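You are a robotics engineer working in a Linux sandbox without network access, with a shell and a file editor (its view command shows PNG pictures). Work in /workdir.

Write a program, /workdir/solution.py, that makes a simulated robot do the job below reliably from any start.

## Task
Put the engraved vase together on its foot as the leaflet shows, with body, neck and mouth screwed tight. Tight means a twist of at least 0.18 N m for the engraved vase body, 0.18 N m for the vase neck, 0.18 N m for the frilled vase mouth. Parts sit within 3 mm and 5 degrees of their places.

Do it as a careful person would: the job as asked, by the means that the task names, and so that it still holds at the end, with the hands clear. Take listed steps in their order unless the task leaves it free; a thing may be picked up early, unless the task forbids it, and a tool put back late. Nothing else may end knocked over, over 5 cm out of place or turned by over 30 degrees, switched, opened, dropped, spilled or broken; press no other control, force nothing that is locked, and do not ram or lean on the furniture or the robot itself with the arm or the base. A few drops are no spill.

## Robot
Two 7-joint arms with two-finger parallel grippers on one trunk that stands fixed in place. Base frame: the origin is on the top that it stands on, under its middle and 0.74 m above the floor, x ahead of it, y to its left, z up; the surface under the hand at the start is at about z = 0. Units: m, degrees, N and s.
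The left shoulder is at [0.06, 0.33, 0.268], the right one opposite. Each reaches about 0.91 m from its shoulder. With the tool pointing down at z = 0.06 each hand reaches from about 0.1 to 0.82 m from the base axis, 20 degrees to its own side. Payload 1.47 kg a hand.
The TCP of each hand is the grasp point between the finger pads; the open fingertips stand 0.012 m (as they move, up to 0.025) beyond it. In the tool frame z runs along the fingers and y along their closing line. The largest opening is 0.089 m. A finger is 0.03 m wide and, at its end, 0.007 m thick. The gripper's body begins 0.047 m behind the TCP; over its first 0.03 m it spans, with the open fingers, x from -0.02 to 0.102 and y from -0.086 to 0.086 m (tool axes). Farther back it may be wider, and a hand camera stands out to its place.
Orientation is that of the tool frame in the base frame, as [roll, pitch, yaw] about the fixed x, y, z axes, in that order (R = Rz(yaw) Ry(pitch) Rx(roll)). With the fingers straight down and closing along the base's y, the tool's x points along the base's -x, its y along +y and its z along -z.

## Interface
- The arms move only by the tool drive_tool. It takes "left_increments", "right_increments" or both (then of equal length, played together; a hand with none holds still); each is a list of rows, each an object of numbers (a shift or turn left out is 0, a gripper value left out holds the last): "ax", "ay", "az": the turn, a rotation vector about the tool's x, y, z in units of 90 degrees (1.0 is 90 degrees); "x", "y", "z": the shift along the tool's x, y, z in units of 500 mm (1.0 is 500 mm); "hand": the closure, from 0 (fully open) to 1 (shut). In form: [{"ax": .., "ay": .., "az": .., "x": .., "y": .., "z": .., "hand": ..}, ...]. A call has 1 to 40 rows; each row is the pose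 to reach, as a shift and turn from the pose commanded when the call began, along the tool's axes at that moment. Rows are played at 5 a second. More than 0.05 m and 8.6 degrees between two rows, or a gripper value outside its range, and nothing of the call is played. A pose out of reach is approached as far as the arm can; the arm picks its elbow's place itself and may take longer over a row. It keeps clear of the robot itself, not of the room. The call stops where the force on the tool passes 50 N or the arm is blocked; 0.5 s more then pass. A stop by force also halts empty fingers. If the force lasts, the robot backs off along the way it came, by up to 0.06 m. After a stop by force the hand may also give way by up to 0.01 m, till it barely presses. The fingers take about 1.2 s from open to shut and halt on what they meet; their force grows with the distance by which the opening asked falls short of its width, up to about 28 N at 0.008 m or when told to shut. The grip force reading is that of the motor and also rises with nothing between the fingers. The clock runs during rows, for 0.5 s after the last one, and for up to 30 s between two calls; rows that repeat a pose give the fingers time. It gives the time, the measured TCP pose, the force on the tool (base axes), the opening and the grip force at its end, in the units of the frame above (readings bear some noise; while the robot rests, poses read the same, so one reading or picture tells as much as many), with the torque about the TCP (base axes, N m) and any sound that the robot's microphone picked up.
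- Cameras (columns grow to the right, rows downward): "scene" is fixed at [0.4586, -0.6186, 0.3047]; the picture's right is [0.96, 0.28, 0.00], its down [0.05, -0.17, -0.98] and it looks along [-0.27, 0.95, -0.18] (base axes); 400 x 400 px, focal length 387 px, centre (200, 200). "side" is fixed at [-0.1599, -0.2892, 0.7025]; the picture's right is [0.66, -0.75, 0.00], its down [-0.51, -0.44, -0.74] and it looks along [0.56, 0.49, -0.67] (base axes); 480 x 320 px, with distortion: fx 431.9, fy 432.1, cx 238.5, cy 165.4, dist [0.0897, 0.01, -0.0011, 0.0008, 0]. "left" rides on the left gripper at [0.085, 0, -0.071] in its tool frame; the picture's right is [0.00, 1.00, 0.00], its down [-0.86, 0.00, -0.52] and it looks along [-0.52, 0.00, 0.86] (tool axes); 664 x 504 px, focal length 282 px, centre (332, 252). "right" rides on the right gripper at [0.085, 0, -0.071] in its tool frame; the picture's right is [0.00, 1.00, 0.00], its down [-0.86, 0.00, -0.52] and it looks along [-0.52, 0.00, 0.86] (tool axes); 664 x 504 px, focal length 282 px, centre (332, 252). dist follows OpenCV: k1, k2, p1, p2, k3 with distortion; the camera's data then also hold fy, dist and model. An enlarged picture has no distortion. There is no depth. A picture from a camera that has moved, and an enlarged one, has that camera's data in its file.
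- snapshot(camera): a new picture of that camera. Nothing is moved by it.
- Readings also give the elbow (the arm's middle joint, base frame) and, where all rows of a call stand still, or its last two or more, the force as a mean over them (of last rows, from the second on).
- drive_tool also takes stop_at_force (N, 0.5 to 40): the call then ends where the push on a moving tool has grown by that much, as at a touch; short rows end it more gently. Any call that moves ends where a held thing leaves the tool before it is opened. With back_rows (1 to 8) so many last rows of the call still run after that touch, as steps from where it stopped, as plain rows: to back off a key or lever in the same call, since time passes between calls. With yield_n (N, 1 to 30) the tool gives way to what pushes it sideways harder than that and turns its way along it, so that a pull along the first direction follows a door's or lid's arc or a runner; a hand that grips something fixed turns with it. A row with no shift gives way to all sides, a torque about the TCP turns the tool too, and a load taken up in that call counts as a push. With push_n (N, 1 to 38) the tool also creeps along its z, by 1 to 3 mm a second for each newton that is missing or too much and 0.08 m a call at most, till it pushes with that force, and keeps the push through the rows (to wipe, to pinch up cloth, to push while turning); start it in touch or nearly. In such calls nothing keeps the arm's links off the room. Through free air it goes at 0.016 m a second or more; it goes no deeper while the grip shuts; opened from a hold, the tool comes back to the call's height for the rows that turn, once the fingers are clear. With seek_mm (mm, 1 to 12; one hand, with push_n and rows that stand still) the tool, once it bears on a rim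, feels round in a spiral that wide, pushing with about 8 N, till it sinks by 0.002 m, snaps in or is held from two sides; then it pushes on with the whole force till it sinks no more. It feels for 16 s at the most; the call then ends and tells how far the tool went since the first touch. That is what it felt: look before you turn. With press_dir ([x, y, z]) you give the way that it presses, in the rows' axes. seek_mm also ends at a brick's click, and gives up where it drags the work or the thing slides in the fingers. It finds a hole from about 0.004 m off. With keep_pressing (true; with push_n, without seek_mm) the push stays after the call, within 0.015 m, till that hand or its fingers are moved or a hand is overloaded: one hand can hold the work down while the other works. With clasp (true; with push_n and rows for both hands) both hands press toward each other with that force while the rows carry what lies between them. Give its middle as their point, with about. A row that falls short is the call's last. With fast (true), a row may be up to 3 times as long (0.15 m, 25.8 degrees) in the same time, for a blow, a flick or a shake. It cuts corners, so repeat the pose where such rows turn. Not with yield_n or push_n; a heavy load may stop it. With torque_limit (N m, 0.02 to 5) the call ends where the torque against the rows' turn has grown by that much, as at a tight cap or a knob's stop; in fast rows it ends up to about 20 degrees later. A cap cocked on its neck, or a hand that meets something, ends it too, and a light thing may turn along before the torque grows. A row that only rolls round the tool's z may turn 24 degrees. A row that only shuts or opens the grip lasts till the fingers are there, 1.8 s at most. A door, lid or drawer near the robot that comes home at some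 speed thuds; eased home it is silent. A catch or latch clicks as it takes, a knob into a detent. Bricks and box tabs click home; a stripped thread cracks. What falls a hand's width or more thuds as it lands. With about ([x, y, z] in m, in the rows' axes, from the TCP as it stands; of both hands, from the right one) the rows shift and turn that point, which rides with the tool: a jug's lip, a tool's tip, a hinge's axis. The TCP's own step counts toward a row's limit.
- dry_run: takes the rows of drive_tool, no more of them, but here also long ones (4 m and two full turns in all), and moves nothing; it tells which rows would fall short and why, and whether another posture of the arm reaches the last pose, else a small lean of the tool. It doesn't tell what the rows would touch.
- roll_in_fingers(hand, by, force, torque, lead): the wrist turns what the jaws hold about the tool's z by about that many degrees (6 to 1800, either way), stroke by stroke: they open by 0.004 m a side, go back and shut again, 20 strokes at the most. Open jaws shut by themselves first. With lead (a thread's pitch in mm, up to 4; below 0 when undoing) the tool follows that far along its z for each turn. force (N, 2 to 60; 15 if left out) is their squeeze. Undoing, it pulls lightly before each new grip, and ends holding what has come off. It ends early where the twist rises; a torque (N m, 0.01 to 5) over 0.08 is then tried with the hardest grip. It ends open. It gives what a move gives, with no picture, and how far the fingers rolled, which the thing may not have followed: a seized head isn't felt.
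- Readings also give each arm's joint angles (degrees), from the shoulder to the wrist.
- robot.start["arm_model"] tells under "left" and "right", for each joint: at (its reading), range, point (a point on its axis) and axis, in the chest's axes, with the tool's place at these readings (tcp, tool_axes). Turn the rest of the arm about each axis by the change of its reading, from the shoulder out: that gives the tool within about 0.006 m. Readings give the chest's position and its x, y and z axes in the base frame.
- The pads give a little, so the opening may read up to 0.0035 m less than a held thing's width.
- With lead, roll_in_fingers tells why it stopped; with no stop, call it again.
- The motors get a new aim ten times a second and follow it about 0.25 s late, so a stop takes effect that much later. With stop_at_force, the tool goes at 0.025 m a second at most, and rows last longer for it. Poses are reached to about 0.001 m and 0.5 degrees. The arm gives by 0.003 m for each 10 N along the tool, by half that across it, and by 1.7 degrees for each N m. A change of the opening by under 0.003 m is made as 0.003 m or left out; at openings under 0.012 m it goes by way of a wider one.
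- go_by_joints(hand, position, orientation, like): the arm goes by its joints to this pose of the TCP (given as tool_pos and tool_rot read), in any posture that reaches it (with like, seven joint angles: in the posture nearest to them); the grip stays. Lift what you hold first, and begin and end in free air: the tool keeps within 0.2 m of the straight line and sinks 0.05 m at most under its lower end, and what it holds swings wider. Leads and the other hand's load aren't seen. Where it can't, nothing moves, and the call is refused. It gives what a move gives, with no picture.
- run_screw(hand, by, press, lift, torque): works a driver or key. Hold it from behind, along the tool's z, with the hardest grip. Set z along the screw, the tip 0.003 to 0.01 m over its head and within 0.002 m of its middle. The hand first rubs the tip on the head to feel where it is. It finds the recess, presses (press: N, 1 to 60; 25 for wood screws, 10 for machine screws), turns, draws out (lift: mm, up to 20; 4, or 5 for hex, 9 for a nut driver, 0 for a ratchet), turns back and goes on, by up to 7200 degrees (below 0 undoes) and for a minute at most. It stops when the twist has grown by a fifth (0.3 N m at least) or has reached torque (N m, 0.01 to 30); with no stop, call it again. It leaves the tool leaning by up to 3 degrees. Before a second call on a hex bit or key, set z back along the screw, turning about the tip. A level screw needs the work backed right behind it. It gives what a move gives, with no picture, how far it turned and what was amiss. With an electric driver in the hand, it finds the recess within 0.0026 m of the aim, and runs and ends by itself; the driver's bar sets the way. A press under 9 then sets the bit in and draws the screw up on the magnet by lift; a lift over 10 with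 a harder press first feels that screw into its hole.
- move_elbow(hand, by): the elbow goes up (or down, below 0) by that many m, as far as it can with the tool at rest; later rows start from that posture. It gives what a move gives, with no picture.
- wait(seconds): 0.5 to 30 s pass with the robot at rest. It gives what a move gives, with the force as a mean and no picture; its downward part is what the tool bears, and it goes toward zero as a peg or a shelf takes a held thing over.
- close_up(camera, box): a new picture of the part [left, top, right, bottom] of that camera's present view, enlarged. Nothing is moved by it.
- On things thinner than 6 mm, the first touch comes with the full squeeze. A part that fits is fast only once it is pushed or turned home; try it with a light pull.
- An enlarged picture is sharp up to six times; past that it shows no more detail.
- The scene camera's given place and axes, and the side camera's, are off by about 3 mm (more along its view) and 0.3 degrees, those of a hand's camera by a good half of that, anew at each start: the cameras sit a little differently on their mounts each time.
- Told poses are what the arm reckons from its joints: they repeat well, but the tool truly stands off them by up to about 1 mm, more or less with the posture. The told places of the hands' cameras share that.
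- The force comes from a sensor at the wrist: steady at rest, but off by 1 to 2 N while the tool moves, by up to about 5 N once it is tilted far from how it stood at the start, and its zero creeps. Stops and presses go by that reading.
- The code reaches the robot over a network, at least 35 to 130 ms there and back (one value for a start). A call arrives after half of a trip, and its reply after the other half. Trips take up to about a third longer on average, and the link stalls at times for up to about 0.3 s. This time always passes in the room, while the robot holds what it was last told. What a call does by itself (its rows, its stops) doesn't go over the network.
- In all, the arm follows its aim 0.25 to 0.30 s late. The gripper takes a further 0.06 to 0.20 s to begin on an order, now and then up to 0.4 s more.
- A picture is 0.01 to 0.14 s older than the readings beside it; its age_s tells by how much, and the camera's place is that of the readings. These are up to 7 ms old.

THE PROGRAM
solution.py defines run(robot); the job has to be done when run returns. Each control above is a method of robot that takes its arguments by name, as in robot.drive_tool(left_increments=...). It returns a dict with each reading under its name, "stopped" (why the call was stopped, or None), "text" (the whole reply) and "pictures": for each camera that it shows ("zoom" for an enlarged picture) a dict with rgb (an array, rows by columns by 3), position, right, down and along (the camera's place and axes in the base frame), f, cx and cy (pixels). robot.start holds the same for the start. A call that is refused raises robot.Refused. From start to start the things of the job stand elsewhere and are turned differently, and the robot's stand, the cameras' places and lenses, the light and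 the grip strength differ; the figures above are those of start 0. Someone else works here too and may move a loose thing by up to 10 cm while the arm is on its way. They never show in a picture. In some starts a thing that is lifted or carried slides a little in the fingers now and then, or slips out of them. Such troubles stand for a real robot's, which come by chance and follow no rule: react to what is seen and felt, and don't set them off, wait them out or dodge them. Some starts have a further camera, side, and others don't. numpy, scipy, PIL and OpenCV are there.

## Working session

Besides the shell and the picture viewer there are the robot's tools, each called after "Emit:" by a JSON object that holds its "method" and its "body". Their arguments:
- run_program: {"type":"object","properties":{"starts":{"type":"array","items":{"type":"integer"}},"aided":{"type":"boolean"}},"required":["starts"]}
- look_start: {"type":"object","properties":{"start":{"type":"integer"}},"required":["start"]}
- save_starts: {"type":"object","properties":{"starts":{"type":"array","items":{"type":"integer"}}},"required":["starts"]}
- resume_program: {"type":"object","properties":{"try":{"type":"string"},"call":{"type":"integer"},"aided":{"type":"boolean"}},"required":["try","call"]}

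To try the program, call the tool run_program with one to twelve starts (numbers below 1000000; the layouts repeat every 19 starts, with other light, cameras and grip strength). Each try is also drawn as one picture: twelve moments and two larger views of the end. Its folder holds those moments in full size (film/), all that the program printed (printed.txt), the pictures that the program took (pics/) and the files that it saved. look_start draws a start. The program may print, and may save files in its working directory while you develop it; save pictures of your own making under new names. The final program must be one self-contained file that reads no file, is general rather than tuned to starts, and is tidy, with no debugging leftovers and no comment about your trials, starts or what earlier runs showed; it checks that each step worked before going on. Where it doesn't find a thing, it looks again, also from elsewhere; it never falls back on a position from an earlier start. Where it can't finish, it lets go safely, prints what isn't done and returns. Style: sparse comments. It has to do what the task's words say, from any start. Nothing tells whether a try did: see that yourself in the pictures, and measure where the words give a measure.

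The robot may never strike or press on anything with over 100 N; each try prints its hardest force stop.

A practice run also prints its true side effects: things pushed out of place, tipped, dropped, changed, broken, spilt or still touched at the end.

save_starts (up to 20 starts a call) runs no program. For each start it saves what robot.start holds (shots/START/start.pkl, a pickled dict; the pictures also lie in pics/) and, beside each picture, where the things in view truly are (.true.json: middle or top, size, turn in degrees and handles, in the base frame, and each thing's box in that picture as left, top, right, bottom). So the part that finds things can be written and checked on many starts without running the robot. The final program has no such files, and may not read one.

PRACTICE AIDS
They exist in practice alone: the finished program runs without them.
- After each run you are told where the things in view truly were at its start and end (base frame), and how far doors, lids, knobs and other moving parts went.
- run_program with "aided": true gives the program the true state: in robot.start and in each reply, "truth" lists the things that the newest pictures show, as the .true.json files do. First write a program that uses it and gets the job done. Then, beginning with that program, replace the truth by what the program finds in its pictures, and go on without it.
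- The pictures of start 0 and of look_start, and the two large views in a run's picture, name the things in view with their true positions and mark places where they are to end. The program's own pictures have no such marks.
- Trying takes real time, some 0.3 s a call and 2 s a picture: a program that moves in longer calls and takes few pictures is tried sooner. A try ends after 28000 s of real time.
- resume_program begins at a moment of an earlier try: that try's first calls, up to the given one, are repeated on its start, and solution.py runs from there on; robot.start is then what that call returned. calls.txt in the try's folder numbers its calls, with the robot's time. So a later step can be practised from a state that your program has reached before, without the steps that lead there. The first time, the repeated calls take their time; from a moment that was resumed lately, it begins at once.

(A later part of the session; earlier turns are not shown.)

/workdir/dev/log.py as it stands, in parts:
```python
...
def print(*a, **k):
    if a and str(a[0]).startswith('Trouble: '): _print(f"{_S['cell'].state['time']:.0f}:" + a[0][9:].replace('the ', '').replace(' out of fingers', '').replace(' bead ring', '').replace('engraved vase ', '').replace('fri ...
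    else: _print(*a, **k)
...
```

```bash
cd /workdir; cat src/h_hand.py
```

```text
# ---------------------------------------------------------------- taking and putting down

HOVER = 0.07
# The leans to a part's axis at which it is taken, by its tilt of rest.
LEANS = {**{(part, 0): (15, 25, 30) for part in PARTS}, (BODY, 0): (45, 65), (BODY, 84.7): (45, 51, 64, 72),
         (NECK, 99.9): (45, 50, 55, 60), (MOUTH, 66.9): (25, 40, 55)}


class Grip:
    """A way to hold a part: its pose in the tool frame, and its width between the pads."""

    def __init__(self, part, pose, width, cost=0.0):
        self.part, self.pose, self.width, self.cost = part, pose, width, cost
        self.opening = min(FULL, max(width + 0.022, 2 * part.radius + 0.012))

    @classmethod
    def from_above(cls, part, cost=0.0):
        height, width = TOP_GRIP[part]
        return cls(part, Pose((0, 0, height + fingertip(width)), -UP), width, cost)

    @classmethod
    def from_below(cls, part):
        height, width = BOTTOM_GRIP[part]
        return cls(part, Pose((0, 0, fingertip(width) - height), UP), width)

    @classmethod
    def slanted(cls, part, pose, lean, side, to_stand=True):
        """The surest hold, at a lean to the part's axis, that keeps the fingers off the table."""
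        axis = np.array([side * np.sin(np.radians(lean)), 0, -np.cos(np.radians(lean))])
        heights, deepest = HOLDS[part]
        best = None
        for height in heights:
            width = 2 * part.radius_at(height)
            stands = [(height, np.radians(-lean))] * to_stand
            if pose.axis[2] < 0.9:
                stands.append((pose.at(height)[2], np.radians(angle(pose.axis, UP) - lean)))
            for aside in np.linspace(-0.01, 0.01, 11):
                depth = min(deepest, *((z - 0.002 - 0.015 * abs(np.sin(t)) + aside * np.sin(t)) / np.cos(t)
                                       for z, t in stands))
                merit = min(depth, 0.015 - abs(aside)) - 0.01 * abs(aside)
                grip = cls(part, Pose((side * aside, 0, fingertip(width) - depth) - height * axis, axis), width)
                palm = np.array([ball for ball in hand_balls(width) if ball[2] < -0.035])
                palm_gap = (part.distance(palm[:, :3], grip.pose) - palm[:, 3]).min()
                if palm_gap > 0.005 and (best is None or merit > best[0]):
                    best = merit, grip
        if best is None or best[0] < 0.001:
            return None
        blocks_view = part is BODY and side > 0
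        best[1].cost = 0.01 * lean + 150 * max(0, min(deepest, 0.006) - best[0]) + 0.4 * blocks_view
        return best[1]

    def tool(self, pose, roll):
        """The tool's pose for the part's, rolled about the part's axis."""
        R = frame(pose.axis, UP if abs(pose.axis[2]) < 0.9 else heading(0)) @ turn(UP, roll)
        R = R @ frame(self.pose.axis, -UP if abs(self.pose.axis[2]) < 0.99 else heading(0)).T
        return pose.p - R @ self.pose.p, R


def takes(arm, pose, grips):
    """The ways to take a resting part with the grips: (cost, (grip, roll), posture), best first."""
    ways = []
    for grip in grips:
        rolls = range(-180, 180, 20) if abs(pose.axis[2]) > 0.9 else [0]
        targets = [(*grip.tool(pose, roll), grip.cost) for roll in rolls]
        ways += [(cost, (grip, rolls[i]), q)
                 for cost, i, q in arm.plan(targets, HOVER, hand_balls(grip.opening), [grip.part])]
    return sorted(ways, key=lambda way: way[0])


def by_cost(ways_of):
    """The arms with their ways, the one with the cheapest way first."""
    return sorted(ways_of.items(), key=lambda item: item[1][0][0] if item[1] else np.inf)


def overhead(arm, spot, low, high, width=FULL, skip=(), least=0.003):
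    """The ways to point down over a spot, free to roll and to sink from high to low."""
    out = bearing(spot - arm.base)
    targets = [(spot * [1, 1, 0] + low * UP, downward(out + aside), 0) for aside in (0, -60, 60)]
    return arm.plan(targets, high - low, rolled_balls(width), skip, least)


def calibrate(arm):
    """Measures how the hand's camera sits, by rolling the wrist over a standing part."""
    room = arm.cell.room
    for part in (REEDED, WIDE, SMALL, room.vase, SHOULDER):
        if arm.eye.calibrated:
            return
        pose = room.poses.get(part)
        ways = pose and overhead(arm, pose.p, part.height + 0.05, part.height + 0.15)
        if not ways:
            continue
        arm.jaws(FULL)
        arm.take_up(ways)
        pose = look_at(arm, part)
        rounds = []
        for height, rolls in ((0.15, (-110, 0, 110)), (0.05, (110, 0, -110))):
            arm.line(pose.at(part.height + height))
            rounds.append([])
            for roll in rolls:
                arm.wind(roll)
                rounds[-1].append(arm.eye.at(part, pose, 0.012))
        arm.line(pose.at(part.height + 0.12))
        arm.eye.calibrate(rounds, part, pose)
    if not arm.eye.calibrated:
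        raise Trouble(f"the {arm.name} camera's seat could not be measured")


def look_at(arm, part):
    """The pose of a loose part, from a close picture."""
    room = arm.cell.room
    pose = room.poses[part]
    tilt, view = part.rest_tilt(pose), arm.eye.at(part, pose, 0.012)
    screens = [(other, at) for other, at in room.poses.items() if other is not part and length(at.p - pose.p) < 0.25]
    if part.aloft(pose):
        pose, score = fit([view], part, pose, near(pose, 0.001, 2), 0.002, screens)
    else:
        pose, score = settle(view, part, tilt, pose, 0.012, screens)
        pose = part.at_rest(pose.at(part.height / 2), tilt, bearing(pose.axis))
    if score < 0.3:
        raise (VaseGone if part is room.vase else Trouble)(f"the {part.name} is not where it was")
    return pose


def look_in_hand(arm):
    """Measures how the held part sits in the fingers: about as it did, or slid and swung."""
    part = arm.held
    view = arm.eye.at(part, arm.in_hand.out_of(arm.p, arm.R), 0.012)
    guess = arm.in_hand.out_of(*view.tool)
    z = view.tool[1][:, 2]
    steady = near(guess, 0.003, 0.3)
    pose, score = fit([view], part, guess, lambda new: np.r_[steady(new), (new.p - guess.p) @ z / 0.0002], 0.003)
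    starts = [guess, Sweep(view, guess.p, 1800, 0.01).slide(part, guess)[0]]
    if score < 0.8:
        starts += [Pose(guess.p - drop * UP, guess.axis) for drop in np.arange(-0.002, 0.0121, 0.002)]
    if score < 0.4:
        pads = view.tool[0] + 0.01 * z
        swings = [turn(view.tool[1][:, 1], degrees) for degrees in (-6, 6, -12, 12, -20, 20)]
        starts += [Pose(pads + swing @ (guess.p - pads), swing @ guess.axis) for swing in swings]
    slid = max((fit([view], part, start, near(start, 0.004, 5), 0.003) for start in starts),
               key=lambda result: result[1])
    if slid[1] > 1.1 * score:
        pose, score = fit([view], part, slid[0], near(slid[0], 0.004, 5), 0.0015)
    if score < 0.25:
        raise Trouble(f"the {part.name} does not sit in the fingers as it should")
    arm.in_hand = pose.into(*view.tool)


def push(arm, goal, force, step=0.001):
    """Goes straight to goal, unless something holds against that with about this force. Tells whether it did."""
    for _ in range(6):
        before = arm.p
        if not arm.line(goal, step=step, stop_at_force=force)["stopped"]:
            return False
        if length(arm.p - before) < 0.0015:
            break
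    return True


def reach_in(arm, p, R, part):
    """Feels its way to a pose by a loose part; a pose that it does not get to is not tried again."""
    push(arm, p, 5, 0.004)
    if length(arm.p - p) > 0.003:
        arm.held_up.append((p, R))
        raise Trouble(f"the fingers were held up on their way to the {part.name}")


def pick(arm, part, ways):
    """Takes a part up by one of the ways. Tells whether the arm could get there."""
    room = arm.cell.room
    arm.jaws(ways[0][1][0].opening)
    try:
        grip, roll = arm.take_up(ways)
    except NoWay:
        return False
    for _ in range(3):
        before, room.poses[part] = room.poses[part], look_at(arm, part)
        p, R = grip.tool(room.poses[part], roll)
        if length(room.poses[part].p - before.p) < 0.002:
            break
        arm.line(p - HOVER * R[:, 2], R)
    arm.way_out = grip.opening, HOVER
    arm.line(p - 0.05 * R[:, 2], R, width=grip.opening)
    reach_in(arm, p, R, part)
    if not -0.006 < arm.jaws(grip.width - 0.012) - grip.width < 0.008:
        raise Trouble(f"the fingers missed the {part.name}")
    arm.held, arm.in_hand, arm.held_width = part, room.poses.pop(part).into(arm.p, arm.R), arm.width
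    arm.line(arm.p + 0.02 * UP)
    arm.line(arm.p - 0.04 * arm.R[:, 2])
    look_in_hand(arm)
    arm.way_out = None
    return True


def tool_for(arm, pose):
    """The nearest tool pose that brings the held part to a pose."""
    R = align(arm.R @ arm.in_hand.axis, pose.axis) @ arm.R
    return pose.p - R @ arm.in_hand.p, R


def spot_costs(cell, part, spots, arms):
    """How awkward the spots are for a part and for each group of arms, and the gap that it has there."""
    room = cell.room
    gap = np.min([room.distance(spots + height * UP, [part]) for height in (0.004, 0.02, 0.1)], 0) - part.radius
    cost = 30 * np.maximum(0, 0.08 - gap)
    if part is not room.vase and room.vase in room.poses:
        cost += 15 * np.maximum(0, 0.18 - np.linalg.norm(spots - room.poses[room.vase].p, axis=1))
    for arm in cell.arms.values():
        cost += 15 * np.maximum(0, 0.24 - np.linalg.norm(spots - arm.base, axis=1))
    for group in arms:
        reaches = np.array([np.linalg.norm(spots - arm.base, axis=1) for arm in group])
        cost += 15 * np.maximum(0, abs(reaches - 0.44) - 0.1).min(0)
    return cost, gap


def free_spots(cell, part, start, arms):
    """Clear places on the table, handy for the arms and not far from start: (place, cost), best first."""
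    grid = np.array([(x, y, 0.0) for x in np.arange(0.12, 0.5, 0.015) for y in np.arange(-0.36, 0.58, 0.015)])
    cost, gap = spot_costs(cell, part, grid, arms)
    cost += np.linalg.norm(grid - start * [1, 1, 0], axis=1) + 100 * (gap < 0.02)
    spots = []
    for i in np.argsort(cost):
        if cost[i] < 100 and len(spots) < 8 and all(length(grid[i] - spot) > 0.06 for spot, _ in spots):
            spots.append((grid[i], cost[i]))
    return spots


def landings(arm, grip, rests):
    """The ways to bring a part, held with a grip, to one of the rests (pose, roll, cost)."""
    targets = [(*grip.tool(pose, roll), cost) for pose, roll, cost in rests]
    tool = np.vstack([hand_balls(grip.opening), grip.part.balls(grip.pose)])
    return [(cost, rests[i][0], q) for cost, i, q in arm.plan(targets, HOVER, tool, [grip.part])]


def standing(spots):
    return [(Pose(spot), roll, cost) for spot, cost in spots for roll in range(0, 360, 30)]


def put_down(arm, rests):
    part = arm.held
    grip = Grip(part, arm.in_hand, arm.held_width)
    pose = arm.take_up(landings(arm, grip, rests))
    look_in_hand(arm)
    p, R = tool_for(arm, pose)
    arm.way_out = grip.opening, HOVER + 0.01
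    arm.line(p + 0.03 * UP, R)
    push(arm, p + 0.005 * UP, 4, 0.003)
    push(arm, p - 0.004 * UP, 3, 0.0006)
    if arm.p[2] > p[2] + 0.003:
        look_in_hand(arm)
        if part.aloft(arm.in_hand.out_of(arm.p, arm.R)):
            raise Trouble(f"something is in the way where the {part.name} is to stand")
    arm.cell.room.poses[part], arm.held = pose, None
    arm.back_out()


def slanted_grips(part, pose):
    leans = LEANS.get((part, part.rest_tilt(pose)), ())
    return [grip for lean in leans for side in (1, -1) if (grip := Grip.slanted(part, pose, lean, side))]


def handy_rests(cell, part, tilt, spots):
    """Poses on the spots from which a lying part is easily stood up: (pose, cost)."""
    rests = [(part.at_rest(spot, tilt, yaw), cost) for spot, cost in spots for yaw in range(0, 360, 30)]
    costs = {}
    for grip in slanted_grips(part, rests[0][0])[:2]:
        targets = [(*grip.tool(pose, 0), cost) for pose, cost in rests]
        for arm in cell.arms.values():
            for cost, i, _ in arm.plan(targets, HOVER, hand_balls(grip.opening), [part], 0.01):
                costs[i] = min(cost, costs.get(i, cost))
    return [(rests[i][0], costs[i]) for i in sorted(costs, key=costs.get)[:30]]


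def carry(cell, part, grips, rests):
    """Moves a part to one of the rests, which depend on the grip's roll. Tells whether a hand could."""
    pose = cell.room.poses[part]
    options = [(ways, arm) for grip in grips for arm in cell.arms.values() if (ways := takes(arm, pose, [grip]))]
    for ways, arm in sorted(options, key=lambda option: option[0][0][0]):
        grip, roll = ways[0][1]
        if landings(arm, grip, rests(roll)) and pick(arm, part, ways):
            put_down(arm, rests(roll))
            return True
    return False


def hand_over(giver):
    """Passes a part that is held from below to the other hand, which takes it from above."""
    part, taker, stand_off = giver.held, giver.other, 0.18
    held, grip = Grip(part, giver.in_hand, giver.held_width), Grip.from_above(part)

    def crosswise(pose, roll, beside):
        targets = [(*grip.tool(pose, roll + quarter), 0) for quarter in (90, -90)]
        ways = taker.plan(targets, stand_off, hand_balls(grip.opening), least=-0.02, beside=beside)
        return [(cost, targets[i][:2], q) for cost, i, q in ways]

    meetings = [(Pose((x, 0, 0.25), taker.base - giver.base - dip * UP), roll)
                for x in (0.28, 0.36) for dip in (0, 0.3) for roll in range(0, 360, 45)]
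    ways = giver.plan([(*held.tool(*meeting), 0) for meeting in meetings])
    roll = meetings[giver.take_up([way for way in ways[:20] if crosswise(*meetings[way[1]], way[2])])][1]
    look_in_hand(giver)
    pose = giver.in_hand.out_of(giver.p, giver.R)
    taker.jaws(grip.opening)
    p, R = taker.take_up(crosswise(pose, roll, giver.q), alone=False)
    taker.way_out = grip.opening, stand_off
    taker.line(p - 0.06 * R[:, 2], R)
    push(taker, p, 4, 0.004)
    if length(taker.p - p) > 0.003 or not -0.006 < taker.jaws(grip.width - 0.012) - grip.width < 0.008:
        raise Trouble(f"the {part.name} could not be handed over")
    taker.held, taker.in_hand, taker.held_width = part, pose.into(taker.p, taker.R), taker.width
    giver.held, giver.way_out = None, (held.opening, HOVER)
    giver.back_out()
    taker.back_out()
    look_in_hand(taker)


def strokes(cell, part):
    """The ways to push a part to more open table with shut fingers: (start, orientation, shift, cost)."""
    room, hand, steps = cell.room, hand_balls(0.0), np.arange(0, 0.125, 0.01)
    pose = room.poses[part]
    middle, balls = pose.at(part.height / 2) * [1, 1, 0], part.balls(pose)[:, :3]
    leans = [np.eye(3)] + [turn(heading(yaw), lean) for lean in (18, 36, 52) for yaw in range(0, 360, 45)]
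    found = []
    for yaw in range(0, 360, 20):
        shifts = steps[:, None] * heading(yaw)
        gaps = room.distance(balls + shifts[:, None], [part]).min(1)
        free = gaps > min(gaps[0] - 0.001, 0.015)
        cost = spot_costs(cell, part, middle + shifts, [list(cell.arms.values())])[0] + 3 * steps
        cost[(steps < 0.025) | ~within(middle + shifts, AREA) & (cost > cost[0])] = np.inf
        for lean, quarter in product(leans * bool(free[:4].all()), range(4)):
            R = lean @ downward(yaw + 90 * quarter)
            fingers = hand[:, :3] @ R.T
            starts = middle - np.arange(0.01, 0.12, 0.002)[:, None] * heading(yaw)
            starts[:, 2] = 0.003 - (fingers[:, 2] - hand[:, 3]).min()
            apart = [part.distance(starts[:, None] + fingers - back * R[:, 2], pose) - hand[:, 3]
                     for back in (0, 0.01, 0.025, 0.045)]
            i = np.argmax(np.min(apart, (0, 2)) > 0.004)
            if not 0.004 < apart[0][i, hand[:, 2] > 0].min() < 0.008:
                continue
            clear = (room.distance(starts[i] + shifts[:, None] + fingers, [part]) - hand[:, 3]).min(1) > 0.004
            total = np.where(np.logical_and.accumulate(free & clear), cost, np.inf)
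            total += 0.01 * angle(R[:, 2], -UP) + 0.3 * (quarter % 2 == 0)
            if np.isfinite(total.min()):
                found.append((starts[i], R, shifts[total.argmin()], total.min()))
    return found


def pushes(arm, part, options):
    """The ways of an arm to make one of the strokes."""
    hand = hand_balls(0.0)
    ways = arm.plan([(p, R, cost) for p, R, _, cost in options], HOVER, hand, [part])
    if not ways:
        return []
    p, R, stroke = (np.array([options[i][k] for _, i, _ in ways]) for k in range(3))
    stages = [(0.5, 0), (0, 0), (0, 0.25), (0, 0.5), (0, 0.75), (0, 1), (0.5, 1), (1, 1)]
    trail, ok = arm.track(np.array([q for _, _, q in ways]),
                          [(p - back * HOVER * R[:, :, 2] + on * stroke, R) for back, on in stages])
    gap = np.min([arm.clearance(q, hand, [part], False, arm.other.park) for q in trail.transpose(1, 0, 2)], 0)
    return [way for way, clear in zip(ways, ok & (gap > 0.003)) if clear]


def nudge(cell, part):
    """Pushes a part that no hand can take out of its corner, if a hand gets behind it."""
    options = strokes(cell, part)
    arm, ways = by_cost({arm: pushes(arm, part, options) for arm in cell.arms.values()})[0]
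    if ways:
        arm.jaws(0.0)
        p, R, stroke, _ = options[arm.take_up(ways)]
        arm.way_out = 0.0, HOVER
        arm.line(p - 0.06 * R[:, 2], R)
        reach_in(arm, p, R, part)
        push(arm, p + stroke, 5, 0.003)
        arm.line(arm.p - 0.005 * unit(stroke), step=0.002)
        cell.room.poses[part].p += (arm.p - p) * [1, 1, 0]
        arm.back_out()
        arm.retire()
        arm.jaws(FULL)


def shift(cell, part, spots):
    """Stands a part upright on one of the spots; a part that lies awkwardly is only laid down better."""
    pose = cell.room.poses[part]
    tilt = part.rest_tilt(pose)
    if tilt > 170:
        for arm, ways in by_cost({arm: takes(arm, pose, [Grip.from_below(part)]) for arm in cell.arms.values()}):
            if ways and pick(arm, part, ways):
                hand_over(arm)
                return put_down(arm.other, standing(free_spots(cell, part, arm.other.p, [[arm.other]])))
    if carry(cell, part, slanted_grips(part, pose) + [Grip.from_above(part)] * (tilt == 0), lambda _: standing(spots)):
        return
    if 10 < tilt < 170 and spots:
        rests = handy_rests(cell, part, tilt, spots)
        grips = [Grip.slanted(part, pose, tilt + aslant, side, False) for aslant in (0, -25, 25) for side in (1, -1)]
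        if carry(cell, part, [grip for grip in grips if grip], lambda roll: [(at, roll, cost) for at, cost in rests]):
            return
    if not part.aloft(pose):
        nudge(cell, part)
    for arm in cell.arms.values():
        arm.held_up.clear()
    raise Trouble(f"no hand could take the {part.name} as it lay")


def fetch(cell, part, arms):
    """Has one of the arms, each given with a cost, take a part from above. Gives that arm."""
    for _ in range(4):
        pose = cell.room.poses[part]
        if part.rest_tilt(pose) == 0:
            options = {arm: takes(arm, pose, [Grip.from_above(part, cost)]) for arm, cost in arms.items()}
            for arm, ways in by_cost(options):
                if ways and pick(arm, part, ways):
                    return arm
        shift(cell, part, free_spots(cell, part, pose.at(part.height / 2), [arms]))
    raise Trouble(f"no place was found to take the {part.name} from")
```

```bash
cd /workdir; cat src/i_build.py
```

```text
# ---------------------------------------------------------------- putting together

# The twist aimed at (N m) and the least that is accepted. The mouth's twist also passes through the neck's thread.
TIGHT, ENOUGH = 0.30, {BODY: 0.24, NECK: 0.18, MOUTH: 0.24}
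STROKE = 130  # degrees of wrist roll to either side
# For tightening: the TCP's height over the part's underside, the part's width, and the push (N).
# The body is pushed by the palm on its rod, so that the table holds the foot; the neck on its flare.
FIRM_GRIP = {BODY: (0.111, 0.0574, 35), NECK: (0.0295, 0.031, 14), MOUTH: (0.045, 0.0584, 0)}
PRESS_REACH = 0.32  # nearer to its base, an arm chatters when it pushes hard
BASE_BERTH = 0.29  # nearer to an arm's base, its shoulder is in the other hand's way


def over_vase(arm, spot, part, least=0.003):
    """The ways to wait over the vase, from where a part can be lowered onto its seat."""
    grip = Grip.from_above(part)
    low, high = (height + grip.pose.p[2] for height in (SEAT[part], TIP[part] + 0.05))
    return overhead(arm, spot, low, high, grip.opening, [arm.cell.room.vase, part], least)


def side_hold(spot, yaw, dip):
    R = frame(turn(heading(yaw + 90), dip) @ heading(yaw), UP)
    return spot + 0.098 * UP - 0.01 * R[:, 2], R


def side_holds(arm, spot, beside, skip, least=0.003):
    """The ways to hold the vase's body from the side, while the other arm is in the posture beside."""
    choices = [(yaw, dip) for yaw in range(0, 360, 15) for dip in (2, 10)]
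    targets = [(*side_hold(spot, yaw, dip), dip / 20) for yaw, dip in choices]
    ways = arm.plan(targets, HOVER + 0.02, hand_balls(FULL), skip, least, beside)
    return [(cost, choices[i], q) for cost, i, q in ways]


def team(cell, spot, part, skip, least=0.003):
    """The arm best placed to screw a part, its ways, and those of the other arm to hold the body; or None."""
    teams = []
    for arm in cell.arms.values():
        for way in over_vase(arm, spot, part, least)[:1]:
            holds = side_holds(arm.other, spot, way[2], skip, least)
            if holds:
                teams.append((way[0] + holds[0][0], arm, [way], holds))
    return min(teams, key=lambda entry: entry[0])[1:] if teams else None


def pressers(cell, spot, least=0.003):
    """The arms that are well placed to push on the body, with their ways."""
    return {arm: ways for arm in cell.arms.values()
            if length(spot - arm.base) > PRESS_REACH and (ways := over_vase(arm, spot, BODY, least))}


def good_site(cell, spot):
    gone = [part for part in PARTS if part not in (SMALL, MOUTH)]
    return (all(length(spot - arm.base) > BASE_BERTH for arm in cell.arms.values())
            and any(over_vase(arm, spot, WIDE, 0.005) for arm in cell.arms.values())
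            and pressers(cell, spot, 0.02) and team(cell, spot, NECK, gone, 0.02))


def site_foot(cell):
    """Leaves the foot where both arms can work at it."""
    spot = cell.room.poses[FOOT].p
    if not good_site(cell, spot):
        spots = free_spots(cell, FOOT, spot, [[arm] for arm in cell.arms.values()])
        shift(cell, FOOT, [entry for entry in spots if good_site(cell, entry[0])])


def two_views(arm, points):
    """Close pictures of points below the hand, from two sides. Ends with the wrist wound back."""
    views = []
    for roll in (-STROKE + 110, -STROKE):
        arm.wind(roll)
        views.append(arm.eye.close(points, 0.012))
    return views


def look_down(arm, shape, pose, height_error):
    """Measures an upright shape below the hand."""
    rims = shape.rims(pose)
    views = two_views(arm, rims[rims[:, 2] > pose.p[2] + shape.height - 0.06])
    screens = {view: [(arm.held, arm.in_hand.out_of(*view.tool))] for view in views if arm.held}
    top = pose.at(shape.height)
    slides = [Sweep(view, top, 1800, 0.014).slide(shape, pose, screens.get(view, ())) for view in views]
    guesses = [found for found, _ in slides] + [Pose(np.mean([found.p for found, _ in slides], 0))]
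    error = np.array([0.005, 0.005, height_error])
    return max((fit(views, shape, guess, near(guess, error, 0.2), 0.002, screens) for guess in guesses),
               key=lambda result: result[1])


def find_vase(arm):
    room = arm.cell.room
    pose, score = look_down(arm, room.vase, room.poses[room.vase], 0.001)
    if score < 0.3:
        raise VaseGone("the vase is not where it was")
    room.poses[room.vase] = room.vase.at_rest(pose.at(room.vase.height))
    return room.poses[room.vase]


def check_on_vase(arm, part, proud):
    """Sees that a part is on the vase, no more than proud (m) over its seat. Gives its pose."""
    room = arm.cell.room
    pose, score = look_down(arm, part, Pose(room.poses[room.vase].at(SEAT[part] + proud / 4)), 0.004)
    if score < 0.25 or not -0.004 < pose.p[2] - SEAT[part] < proud:
        raise VaseGone(f"the {part.name} is not on its seat")
    room.poses[room.vase] = room.vase.at_rest(pose.at(part.height / 2))
    return pose


def find_askew(arm, part):
    """The pose of a part that has come to hang on the stud's tip, or None."""
    room = arm.cell.room
    tip = room.poses[room.vase].at(TIP[part])
    guesses = [Pose(tip - 0.00007 * tilt * UP, turn(heading(yaw), tilt) @ UP)
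               for tilt in range(10, 71, 10) for yaw in range(0, 360, 15)]
    views = two_views(arm, np.concatenate([part.rims(guess) for guess in guesses]))
    sweeps = [Sweep(view, tip, 1200, 0.005) for view in views]
    guesses.sort(key=lambda guess: -sum(sweep.slide(part, guess)[1] for sweep in sweeps))
    below = [(BUILT[BEFORE[part]], room.poses[room.vase])]
    pose, score = max((fit(views, part, guess, near(guess, 0.004, 8), 0.003, below) for guess in guesses[:10]),
                      key=lambda result: result[1])
    loose = angle(pose.axis, UP) > 10 or pose.p[2] > tip[2] - 0.003
    return pose if score > 0.33 and loose else None


def lower_on_stud(arm):
    """Slips the held part over the stud, till it rests on its seat or on the thread."""
    part = arm.held

    def entered():
        return TIP[part] - arm.in_hand.out_of(arm.p, arm.R).p[2] > 0.0035

    for attempt in range(4):
        vase = find_vase(arm)
        look_in_hand(arm)
        waiting = arm.p
        p, R = tool_for(arm, Pose(vase.at(TIP[part])))
        arm.way_out = Grip.from_above(part).opening, 0.06
        for height in (0.012, 0.006, 0.004, 0.003, 0.002):
            arm.line(p + height * UP, R)
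            if height < 0.005 and length((arm.p - p)[:2]) < 0.0005:
                break
        if length(arm.p - p) > 0.008:
            raise Trouble(f"the {arm.name} hand does not get to the stud")
        lowest = p[2] - (TIP[part] - SEAT[part] + 0.008)
        push(arm, np.r_[p[:2], lowest], 4)
        if not entered():
            look_in_hand(arm)
        if not entered() and attempt > 1:
            arm.drive(arm.rows((0, 0, 0)) * 3, push_n=3, seek_mm=3)
            push(arm, np.r_[arm.p[:2], lowest], 4)
        if entered():
            return
        arm.line(arm.p + 0.008 * UP, step=0.001)
        arm.line(np.r_[arm.p[:2], waiting[2]])
        arm.way_out = None
    raise Trouble(f"the {part.name} does not go onto the stud")


def start_thread(arm):
    """Gives a part that was just set on its thread a first turn about its own axis."""
    axis, middle = -arm.in_hand.axis, arm.in_hand.p - arm.in_hand.axis * arm.in_hand.p[2] / arm.in_hand.axis[2]
    arm.drive(arm.rows((0, 0, 0), 2 * STROKE * axis, swing=8.3), push_n=4, about=middle.tolist())
    arm.cell.turn_left -= 2 * STROKE


def put_on(cell, part):
    room = cell.room
    proud = 0.006 if part in PITCH else 0.0025
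    if part is WIDE and room.vase is FOOT:
        site_foot(cell)
    ways = {arm: over_vase(arm, room.poses[room.vase].p, part) for arm in cell.arms.values()}
    if room.vase is BUILT[part]:
        arm = by_cost(ways)[0][0]
        hover(arm, ways[arm])
        try:
            check_on_vase(arm, part, proud)
            room.poses.pop(part, None)
            return
        except VaseGone:
            pose = room.poses.get(part) or find_askew(arm, part)
            if pose is None:
                raise
            room.poses[part] = pose
            if part.aloft(pose):
                room.built_up_to(BEFORE[part])
    if part not in room.poses:
        raise Trouble(f"the {part.name} has not been found")
    cell.turn_left = THREAD
    arm = fetch(cell, part, {arm: found[0][0] for arm, found in ways.items() if found})
    room.built_up_to(BEFORE[part])
    arm.take_up(ways[arm])
    lower_on_stud(arm)
    arm.held = None
    room.built_up_to(part)
    arm.way_out = arm.way_out[0], room.vase.height + 0.045 - arm.p[2]
    if part in PITCH:
        start_thread(arm)
    arm.back_out()
    check_on_vase(arm, part, proud)


def hover(arm, ways):
    arm.jaws(FULL)
    arm.take_up(ways)


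def hold_body(arm, ways):
    """Holds the vase's body from the side."""
    room = arm.cell.room
    vase = room.vase
    arm.jaws(FULL)
    choice = arm.take_up(ways, alone=False)
    pose = room.poses[vase]
    view = arm.eye.at(vase, pose)
    guess = Sweep(view, pose.at(0.1), 1800, 0.008).slide(vase, pose)[0]
    pose, score = fit([view], vase, guess, near(pose, 0.003, 0.2), 0.002)
    if score < 0.33:
        raise VaseGone("the vase is not where it was")
    p, R = side_hold(pose.at(0.1) * [1, 1, 0], *choice)
    arm.way_out = FULL, HOVER + 0.02
    arm.line(p - 0.06 * R[:, 2], R)
    push(arm, p, 5, 0.005)
    if length(arm.p - p) > 0.003 or not 0.045 < arm.jaws(0.035) < 0.06:
        raise Trouble("the hand did not get hold of the vase's body")


def lean(arm, lift, felt, p, z):
    """A small step up or down under a load, which also takes the tool back to the place p and the direction z."""
    aside = (p - arm.p + 0.0002 * felt) * [1, 1, 0]
    arm.line(arm.p + aside + lift * UP, align(arm.R[:, 2], z) @ arm.R)


def bear_down(arm, force, unloaded):
    """Presses straight down on the vase."""
    p, z = arm.p, arm.R[:, 2]
    for _ in range(20):
        felt = np.array(arm.read("force")) - unloaded
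        if felt[2] > force - 2:
            break
        lean(arm, -min(0.0003 * (force - felt[2]), 0.002), felt, p, z)


def ease_off(arm, unloaded):
    """Takes the push off the vase and lets go of it. Gives the place where it was held."""
    p, z = arm.p, arm.R[:, 2]
    for _ in range(12):
        felt = np.array(arm.read("force")) - unloaded
        if felt[2] < 4:
            break
        lean(arm, min(0.0003 * felt[2], 0.003), felt, p, z)
    arm.jaws(arm.way_out[0])
    arm.line(arm.p + 0.004 * UP)
    return p


def take_hold(arm, part, pose, reach, width, roll=-STROKE):
    """Grips a part on the vase with the wrist wound to roll. Gives the force and the twist felt before."""
    arm.wind(roll)
    p = pose.at(reach)
    arm.line(np.r_[p[:2], arm.p[2]], align(arm.R[:, 2], -UP) @ arm.R, width=width + 0.018)
    arm.way_out = width + 0.018, arm.cell.room.vase.height + 0.045 - p[2]
    push(arm, p, 5, 0.004)
    unloaded = np.array(arm.read("force")), arm.read("wrist_torque")[2]
    if length(arm.p - p) > 0.004 or not -0.006 < arm.jaws(width - 0.012) - width < 0.008:
        raise Trouble(f"the fingers missed the {part.name}")
    return unloaded


def steady(arm):
    """Whether the wrist's torque is free of the chatter that lets the foot creep round."""
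    torques = [arm.cell.call("wait", seconds=0.5 + 0.037 * i)[f"{arm.name}_wrist_torque"] for i in range(4)]
    return np.std(torques, axis=0).max() < 0.05


def draw_tight(arm, lead, unloaded):
    """Turns on in small steps till the twist is there, grows no more or the wrist is at its end. Gives the twist."""
    twists, best = [0.0], 0.0
    while best < TIGHT and arm.wound < STROKE and len(twists) < 90 and sum(twist > 0.13 for twist in twists) < 14:
        degrees = 2.0 if twists[-1] > TIGHT else 3.0 if twists[-1] > 0.1 else 6.0
        arm.roll(degrees, 3, lead * degrees)
        twists.append(arm.read("wrist_torque")[2] - unloaded)
        best = max(best, min(twists[-2:]))
    return best


def screw_home(arm, part, pose):
    """Runs a part down its thread, tightens it, and gives the twist reached."""
    cell, grip, lead = arm.cell, Grip.from_above(part), PITCH[part] / 360
    reach, width, force = FIRM_GRIP[part]

    def move_on(degrees, p):
        cell.turn_left -= degrees
        return Pose(np.r_[p[:2], max(pose.p[2] - lead * degrees, SEAT[part] - 0.001)])

    spare = -30 if part is BODY else 50
    while cell.turn_left > spare + 5:
        unloaded = take_hold(arm, part, pose, grip.pose.p[2] - 0.003, grip.width)
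        degrees = min(cell.turn_left - spare, 2 * STROKE)
        if part is BODY:
            arm.roll(degrees, 15, push_n=6)
        elif arm.roll(degrees, 15, lead * degrees, torque_limit=0.12)["stopped"]:
            cell.turn_left = 0
        pose = move_on(degrees, ease_off(arm, unloaded[0]))
    best = 0.0
    for roll in (-STROKE, -40, -100, 20, -70, -10):
        unloaded = take_hold(arm, part, pose, reach, width, roll)
        bear_down(arm, force, unloaded[0])
        twist = draw_tight(arm, lead, unloaded[1]) if steady(arm) else 0.0
        pose = move_on(arm.wound - roll, ease_off(arm, unloaded[0]))
        if twist >= TIGHT or min(twist, best) >= ENOUGH[part]:
            return max(best, twist)
        best = max(best, twist)
    return best


def tighten(cell, part):
    room = cell.room
    spot = room.poses[room.vase].p
    if part is BODY:
        ways = pressers(cell, spot) or {arm: over_vase(arm, spot, part) for arm in cell.arms.values()}
        arm, ways = by_cost(ways)[0]
        hover(arm, ways)
    else:
        chosen = team(cell, spot, part, [room.vase])
        if not chosen:
            raise Trouble("the arms can't both get at the vase")
        arm, ways, holds = chosen
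        hover(arm, ways)
        check_on_vase(arm, part, 0.006)
        hold_body(arm.other, holds)
    twist = screw_home(arm, part, check_on_vase(arm, part, 0.006))
    arm.back_out()
    arm.other.back_out()
    if twist < ENOUGH[part]:
        raise Trouble(f"the {part.name} took a twist of only {twist:.2f} N m")
    check_on_vase(arm, part, 0.0025)


# ---------------------------------------------------------------- the job

def look_round(cell, _):
    wanted = [part for part in PARTS if part not in cell.room.poses]
    if wanted:
        survey(cell, wanted, wanted)
    if FOOT not in cell.room.poses:
        raise VaseGone("the vase foot was not found")
    for arm in cell.arms.values():
        calibrate(arm)


def lay_aside(arm):
    """Frees a hand that still holds a part."""
    part = arm.held
    try:
        put_down(arm, standing(free_spots(arm.cell, part, arm.p, [[arm]])))
    except Trouble:
        arm.back_out()
        if arm.held:
            spot = free_spots(arm.cell, part, arm.p, [[arm]])[0][0]
            pose = arm.in_hand.out_of(arm.p, arm.R)
            arm.line(arm.p + (spot - pose.at(part.height / 2)) * [1, 1, 0])
            push(arm, arm.p - (part.rims(pose)[:, 2].min() + 0.01) * UP, 4, 0.003)
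            arm.cell.room.poses[part], arm.held = part.at_rest(spot), None
            arm.way_out = FULL, HOVER
    arm.back_out()


def let_go(cell):
    for arm in sorted(cell.arms.values(), key=lambda arm: arm.R[2, 2]):
        arm.back_out()
        if arm.held:
            lay_aside(arm)


def recover(cell, part, step, trouble):
    """Frees the hands and finds out where things are now."""
    room = cell.room
    let_go(cell)
    loose = PARTS[PARTS.index(part) + (step is not put_on):]
    gone = isinstance(trouble, VaseGone)
    needed = [room.vase] * gone + [part] * (step is put_on and (gone or room.vase is not BUILT[part]))
    if step is look_round:
        needed = loose
    found = survey(cell, loose + [room.vase] * (gone or room.vase is FOOT), needed)
    if step is put_on and part in needed and part not in found:
        room.poses.pop(part, None)
        room.built_up_to(part)


def persist(cell, step, part):
    """Tries a step again and again; gives what kept it from working, or None."""
    troubles = []
    while len(troubles) < 16 and sum(isinstance(trouble, VaseGone) for trouble in troubles) < 5:
        cell.failures = len(troubles)
        try:
            if troubles:
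                recover(cell, part, step, troubles[-1])
            step(cell, part)
            return None
        except SETBACKS as error:
            troubles.append(error)
            print(f"Trouble: {error}")
    return troubles[-1]


def run(robot):
    cell = Cell(robot)
    steps = [(look_round, FOOT, "find the parts")]
    for part in PARTS[1:]:
        steps.append((put_on, part, f"put on the {part.name}"))
        if part in PITCH:
            steps.append((tighten, part, f"screw the {part.name} tight"))
    while steps and not persist(cell, *steps[0][:2]):
        steps.pop(0)
    try:
        let_go(cell)
        for arm in cell.arms.values():
            arm.retire()
    except SETBACKS as error:
        print(f"Trouble: {error}")
    print("Not done: " + "; ".join(text for _, _, text in steps) if steps else "The vase is together and tight.")
```

```bash
cd /workdir; python3 - <<'E'
import numpy as np
rows=[l.split() for l in open('runs/050_start122/joints.txt')]
out=[]
for r in rows:
    if len(r)<24: print('short',r); continue
    v=np.array(r[2:23],float).reshape(3,7)
    out.append((np.abs(v[1]-v[2]).max(),r[0],r[1],v))
out.sort(key=lambda t:-t[0])
print(len(out))
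for o in out[:8]: print(o[0],o[1],o[2]);print(o[3])
A=np.array([o[3][1] for o in out]); print(A.min(0),A.max(0))
E
ls runs/046_start122 | head -20; sed -n 600,612p runs/046_start122/calls.txt | cut -c1-700
```

```text
136
13.199999999999996 235.2 right
[[ 12.8  -8.2   0.5 126.8   4.7  64.1  63.2]
 [ 32.8  -1.8   0.3 122.7   0.   59.1 120. ]
 [ 19.6  -1.9  13.4 122.7   0.4  59.1 119.7]]
11.0 720.4 right
[[ 27.7   1.5  -1.6 145.7  36.9  63.   29.8]
 [ -6.   -3.2 -12.  137.3  31.   75.5   6.4]
 [  5.   -3.4 -22.7 137.3  30.5  75.2   7.1]]
8.200000000000003 511.4 right
[[ 19.2 -12.2   1.2 128.6  -2.4  63.4 119.7]
 [ 33.1  -3.4   0.3 115.4   0.   68.  120. ]
 [ 24.9  -3.6   8.1 115.5   0.7  68.  119.3]]
6.4 545.4 right
[[ 2.720e+01 -5.200e+00  5.800e+00  1.163e+02  6.000e-01  6.760e+01
  -1.301e+02]
 [ 6.510e+01  9.300e+00  1.000e-01  1.293e+02 -0.000e+00  4.130e+01
  -5.470e+01]
 [ 5.880e+01  9.300e+00  6.500e+00  1.295e+02 -1.400e+00  4.130e+01
  -5.380e+01]]
4.699999999999999 343.3 right
[[ 11.6  -5.6   7.4 108.3   2.1  86.9 -93.1]
 [-24.2  -8.8   3.7 118.2   1.   74.4 -46.6]
 [-19.5  -8.8  -0.9 118.1   0.5  74.4 -46. ]]
4.1 624.2 left
[[ -10.1  -39.    -0.7  117.2    1.    94.   -10.5]
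 [ -11.7    9.6   31.2  130.7   -7.6   41.3 -155.1]
 [  -7.6    9.3   27.2  130.7   -6.7   41.1 -155.4]]
4.0 893.4 left
[[  44.9   16.2    2.6   89.1   -0.7   74.8 -119.4]
 [   0.     1.5    2.2  113.2    3.3   76.   -38.4]
 [   4.     1.7   -1.7  113.     3.5   75.9  -38.4]]
3.9000000000000004 142.1 left
[[  20.6  -16.8   -5.   126.1   20.4   85.5  -49.5]
 [ -45.   -10.4   -4.9  157.7   30.4   65.1 -153.4]
 [ -41.3  -10.6   -8.8  157.9   29.8   64.7 -152.8]]
[ -60.   -52.4  -41.6   57.3  -32.4   38.2 -157.9] [104.   50.9  55.5 168.8  94.2 100.4 147.1]
calls.txt
film
film.png
log.txt
n001.jpg
n002.jpg
n003.jpg
n004.jpg
n005.jpg
n006.jpg
n007.jpg
n008.jpg
n009.jpg
n010.jpg
n011.jpg
n012.jpg
n013.jpg
n014.jpg
n015.jpg
n016.jpg
600 869.0 s drive_tool
601 870.0 s drive_tool
602 870.1 s close_up
603 871.6 s go_by_joints
604 873.3 s go_by_joints
605 877.4 s go_by_joints
606 880.9 s go_by_joints
607 885.5 s go_by_joints
608 889.1 s go_by_joints
609 890.4 s go_by_joints
610 890.5 s close_up
611 891.8 s drive_tool
612 894.2 s drive_tool
```

```bash
cd /workdir; cat dev/e17.py dev/log.py; cat build.sh fk.sh; diff <(cat src_042/*.py) <(cat src/*.py) | wc -l
```

```text
for _n in ('nudge',): _wrap(_n)
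_lower = lower_on_stud
_S['limit'] = 3500
TODO = {SHOULDER: 1, REEDED: 1, NECK: 2, MOUTH: 3}
_S['rng'] = None
def lower_on_stud(arm):
    part, cell = arm.held, arm.cell; room = cell.room
    if not TODO.get(part): return _lower(arm)
    if _S['rng'] is None: _S['rng'] = np.random.default_rng(int(cell.robot.start['pictures']['left']['rgb'].sum()) % 10000); _S['k'] = int(_S['rng'].integers(4))
    rng = _S['rng']; TODO[part] -= 1; _S['k'] += 1
    edge, back, half = room.leaflet; across = np.cross(UP, back); keep = room.leeway.copy()
    for n in range(40):
        kind = ['vase', 'leaflet', 'base', 'strip'][(_S['k'] + n // 10) % 4]
        r = max(part.radius, part.height / 2) + rng.uniform(0.004, 0.02)
        spot = {'vase': room.poses[room.vase].p + (0.029 + r) * heading(rng.uniform(0, 360)),
                'leaflet': edge * [1, 1, 0] - (r - 0.003) * back + rng.uniform(-0.2, 0.2) * across,
                'base': cell.arms[rng.choice(HANDS)].base + (0.066 + r) * heading(rng.uniform(-90, 90)),
                'strip': edge * [1, 1, 0] + rng.choice([-1, 1]) * (half + rng.uniform(0.05, 0.1)) * across}[kind]
        if kind == 'strip':
            spot[0] = rng.uniform(0.61, 0.67)
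            room.leeway = 0.01 * ndimage.distance_transform_edt((room.BACK[..., 1] > -0.29) & (room.BACK[..., 1] < 0.5)) - 0.02
        g = Grip(part, arm.in_hand, arm.held_width); targets = []
        for _ in range(80):
            tilt = rng.uniform(40, 90) if part in (MOUTH, NECK) else rng.uniform(0, 45); h = rng.uniform(0.035, 0.12)
            axis = turn(heading(rng.uniform(0, 360)), tilt) @ UP
            targets.append((*g.tool(Pose(spot + h * UP - axis * part.height / 2, axis), rng.uniform(0, 360)), 20 * h))
        ways = arm.plan(targets, 0.05, np.vstack([hand_balls(g.opening), part.balls(g.pose)]))
        try: p, R, _ = targets[arm.take_up(ways)]
        except NoWay: room.leeway = keep.copy(); continue
        arm.line(p, R); arm.held = None; arm.way_out = g.opening, 0.06; arm.back_out()
        room.poses[part] = part.at_rest(spot)
        if kind == 'strip': arm.retire()
        room.leeway = keep
        t = [(x['centre'], x['tilt']) for cam in ('scene', arm.name) for x in cell.call('snapshot', camera=cam).get('truth', []) if x['name'] == part.name][:1]
        log('DROP', kind, part.name, mm(spot), t)
        raise Trouble(f"\nDROP {kind} {part.name.split()[-1]} {t and (t[0][0][:2], t[0][1])}")
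    return _lower(arm)
import time, traceback
_L = open('log.txt', 'w'); _J = open('joints.txt', 'w'); _S = dict(cell=None, fits=[], n=0, depth=0, calls=0)
class _Stop(BaseException): pass
def log(*a):
    c = _S['cell']; print(f"{c.state['time'] if c else 0:7.1f} #{_S['calls']}", '  ' * _S['depth'], *a, file=_L, flush=True)
def mm(v): return np.round(np.asarray(v) * 1000, 1)
_call = Cell.call
def _logged(self, control, **k):
    _S['cell'] = self; _S['calls'] += 1
    if self.state['time'] > _S.get('limit', 1600): raise _Stop()
    if control == 'go_by_joints': print(f"{self.state['time']:.1f}", k['hand'], *np.degrees(self.arms[k['hand']].q).round(1), *np.round(k['like'], 1), end=' ', file=_J)
    try:
        try: r = _call(self, control, **k)
        finally:
            if control == 'go_by_joints': print(*np.degrees(self.arms[k['hand']].q).round(1), f"{self.state['time']:.1f}", file=_J, flush=True)
    except Trouble as t:
        log('CALL', control, 'raised', t); raise
    h = k.get('hand') or next((x for x in HANDS if x + '_increments' in k), None)
    if h:
        a = self.arms[h]; o = {x: (np.round(y, 4).tolist()) for x, y in k.items() if 'increments' not in x and x not in ('hand', 'position', 'like', 'orientation', 'about')}
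        rows = k.get(h + '_increments'); last = ''
        if rows: last = f"n{len(rows)} d={mm([rows[-1].get(x,0)/2 for x in 'xyz'])} az={rows[-1].get('az',0)*90:.1f}" + (f" w={(1-rows[-1]['hand'])*88.8:.0f}" if 'hand' in rows[-1] else '')
        extra = [l[:150] for l in r['text'].split('\n') if l and not l.startswith(('left_', 'right_', 'chest', 'time', 'left joints', 'right joints', 'stopped in row', 'truth'))]
        log('.', h[0], control[:5], last, o or '', '->', mm(a.p), a.read('tool_rot'), f"j7={a.wound:.0f} F={a.read('force')} T={a.read('wrist_torque')} w={a.width*1000:.1f} g={a.read('gripper_force')}", (r['stopped'] or '')[:90], extra or '')
        if extra and any(w in ' '.join(extra) for w in ('crack', 'thud')): print('SOUND', self.state['time'], extra)
    return r
Cell.call = _logged
_fit = fit
def fit(views, part, pose, prior, reach=0.002, screens=()):
    r = _fit(views, part, pose, prior, reach, screens); _S['fits'].append((views, part, r[0], r[1], screens)); return r
def _truth(part):
    c = _S['cell']; name = FOOT.name if part.name == 'vase' else part.name
    t = [t for t in c.state.get('truth', []) if t['name'] == name]
    return (t[0]['centre'], t[0]['yaw'], t[0]['tilt']) if t else ''
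def _desc(x):
    return x.name if hasattr(x, 'name') else f"({mm(x.p)} {np.round(x.axis,3)})" if isinstance(x, Pose) else '' if isinstance(x, (list, Cell, dict, View)) else '' if 'object at' in str(x) or 'function' in str(x) else str(x)[:60]
def _wrap(name, pictures=False):
    f = globals()[name]
    def g(*a, **k):
        if pictures: _S['fits'] = []
        else: log('>', name, *[_desc(x) for x in a])
        _S['depth'] += 1; r = None
        try:
            r = f(*a, **k); return r
        except Exception as e:
            if not getattr(e, 'seen', 0):
                e.seen = 1; log('!!', name, repr(e), '' if isinstance(e, Trouble) else traceback.format_exc())
            raise
        finally:
            _S['depth'] -= 1
            if pictures and _S['fits']:
                views, part, pose, score, scr = max(_S['fits'], key=lambda x: x[3]); _S['n'] += 1
                log(f"[{_S['n']}]", name, part.name, _desc(pose), [round(x[3], 2) for x in _S['fits']], 'centre', mm(pose.at(part.height / 2)), 'true', _truth(part), 'in hand ' + _desc(a[0].in_hand) if name == 'look_in_hand' else '')
                ims = [overlay(v, [(part, pose, scr.get(v, ()) if isinstance(scr, dict) else scr)]) for v in views]
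                cv2.imwrite(f"n{_S['n']:03d}.jpg", np.hstack(ims)[:, :, ::-1], [cv2.IMWRITE_JPEG_QUALITY, 80])
            elif name in ('screw_home',): log('<', name, r); print(a[1].name[-5:], 'twist', r and round(r, 2), end='; ')
            elif name == 'scan' and r is not None: log('<', {p.name[:10]: mm(q.at(p.height / 2))[:2].tolist() for p, q in r.items()}, np.round(_S['cell'].room.leaflet[0], 3))
            elif name == 'calibrate': log('<', mm(a[0].eye.mount[:3]), np.degrees(a[0].eye.mount[3:]).round(2))
    globals()[name] = g
for _n in 'hand_over survey scan calibrate pick put_down shift fetch site_foot lower_on_stud put_on tighten screw_home draw_tight recover lay_aside look_round'.split(): _wrap(_n)
for _n in 'look_at look_in_hand look_down hold_body'.split(): _wrap(_n, True)
_run = run
def run(robot):
    try: _run(robot)
    except _Stop: print('DEV LIMIT')
    print('t', _S['cell'].state['time'])
_print = print
def print(*a, **k):
    if a and str(a[0]).startswith('Trouble: '): _print(f"{_S['cell'].state['time']:.0f}:" + a[0][9:].replace('the ', '').replace(' out of fingers', '').replace(' bead ring', '').replace('engraved vase ', '').replace('frilled vase ', '')[:70], end='; ')
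    else: _print(*a, **k)
_cov = check_on_vase
def check_on_vase(arm, part, proud):
    try: return _cov(arm, part, proud)
    finally: log('YAWS', part.name, {t['name'].split()[-1][:4] if 'vase' in t['name'] else t['name'][:4]: (round(t['yaw']), round(t['centre'][2] * 1000, 1)) for t in arm.cell.state.get('truth', []) if t['name'] in (FOOT.name, BODY.name, NECK.name, MOUTH.name)})
#!/bin/bash
# usage: build.sh [dev tail files]
cd /workdir; cat src/*.py "$@" > solution.py; python3 -c "import ast;ast.parse(open('solution.py').read())"
#!/bin/bash
# fk.sh mode first last
cd /workdir; export OMP_NUM_THREADS=1 OPENBLAS_NUM_THREADS=1
timeout ${T:-560} python3 dev/fake.py $1 $2 $3 2 > /tmp/f0.txt 2>&1 & timeout ${T:-560} python3 dev/fake.py $1 $(($2+1)) $3 2 > /tmp/f1.txt 2>&1; wait; cat /tmp/f0.txt /tmp/f1.txt | cut -c1-420
294
```

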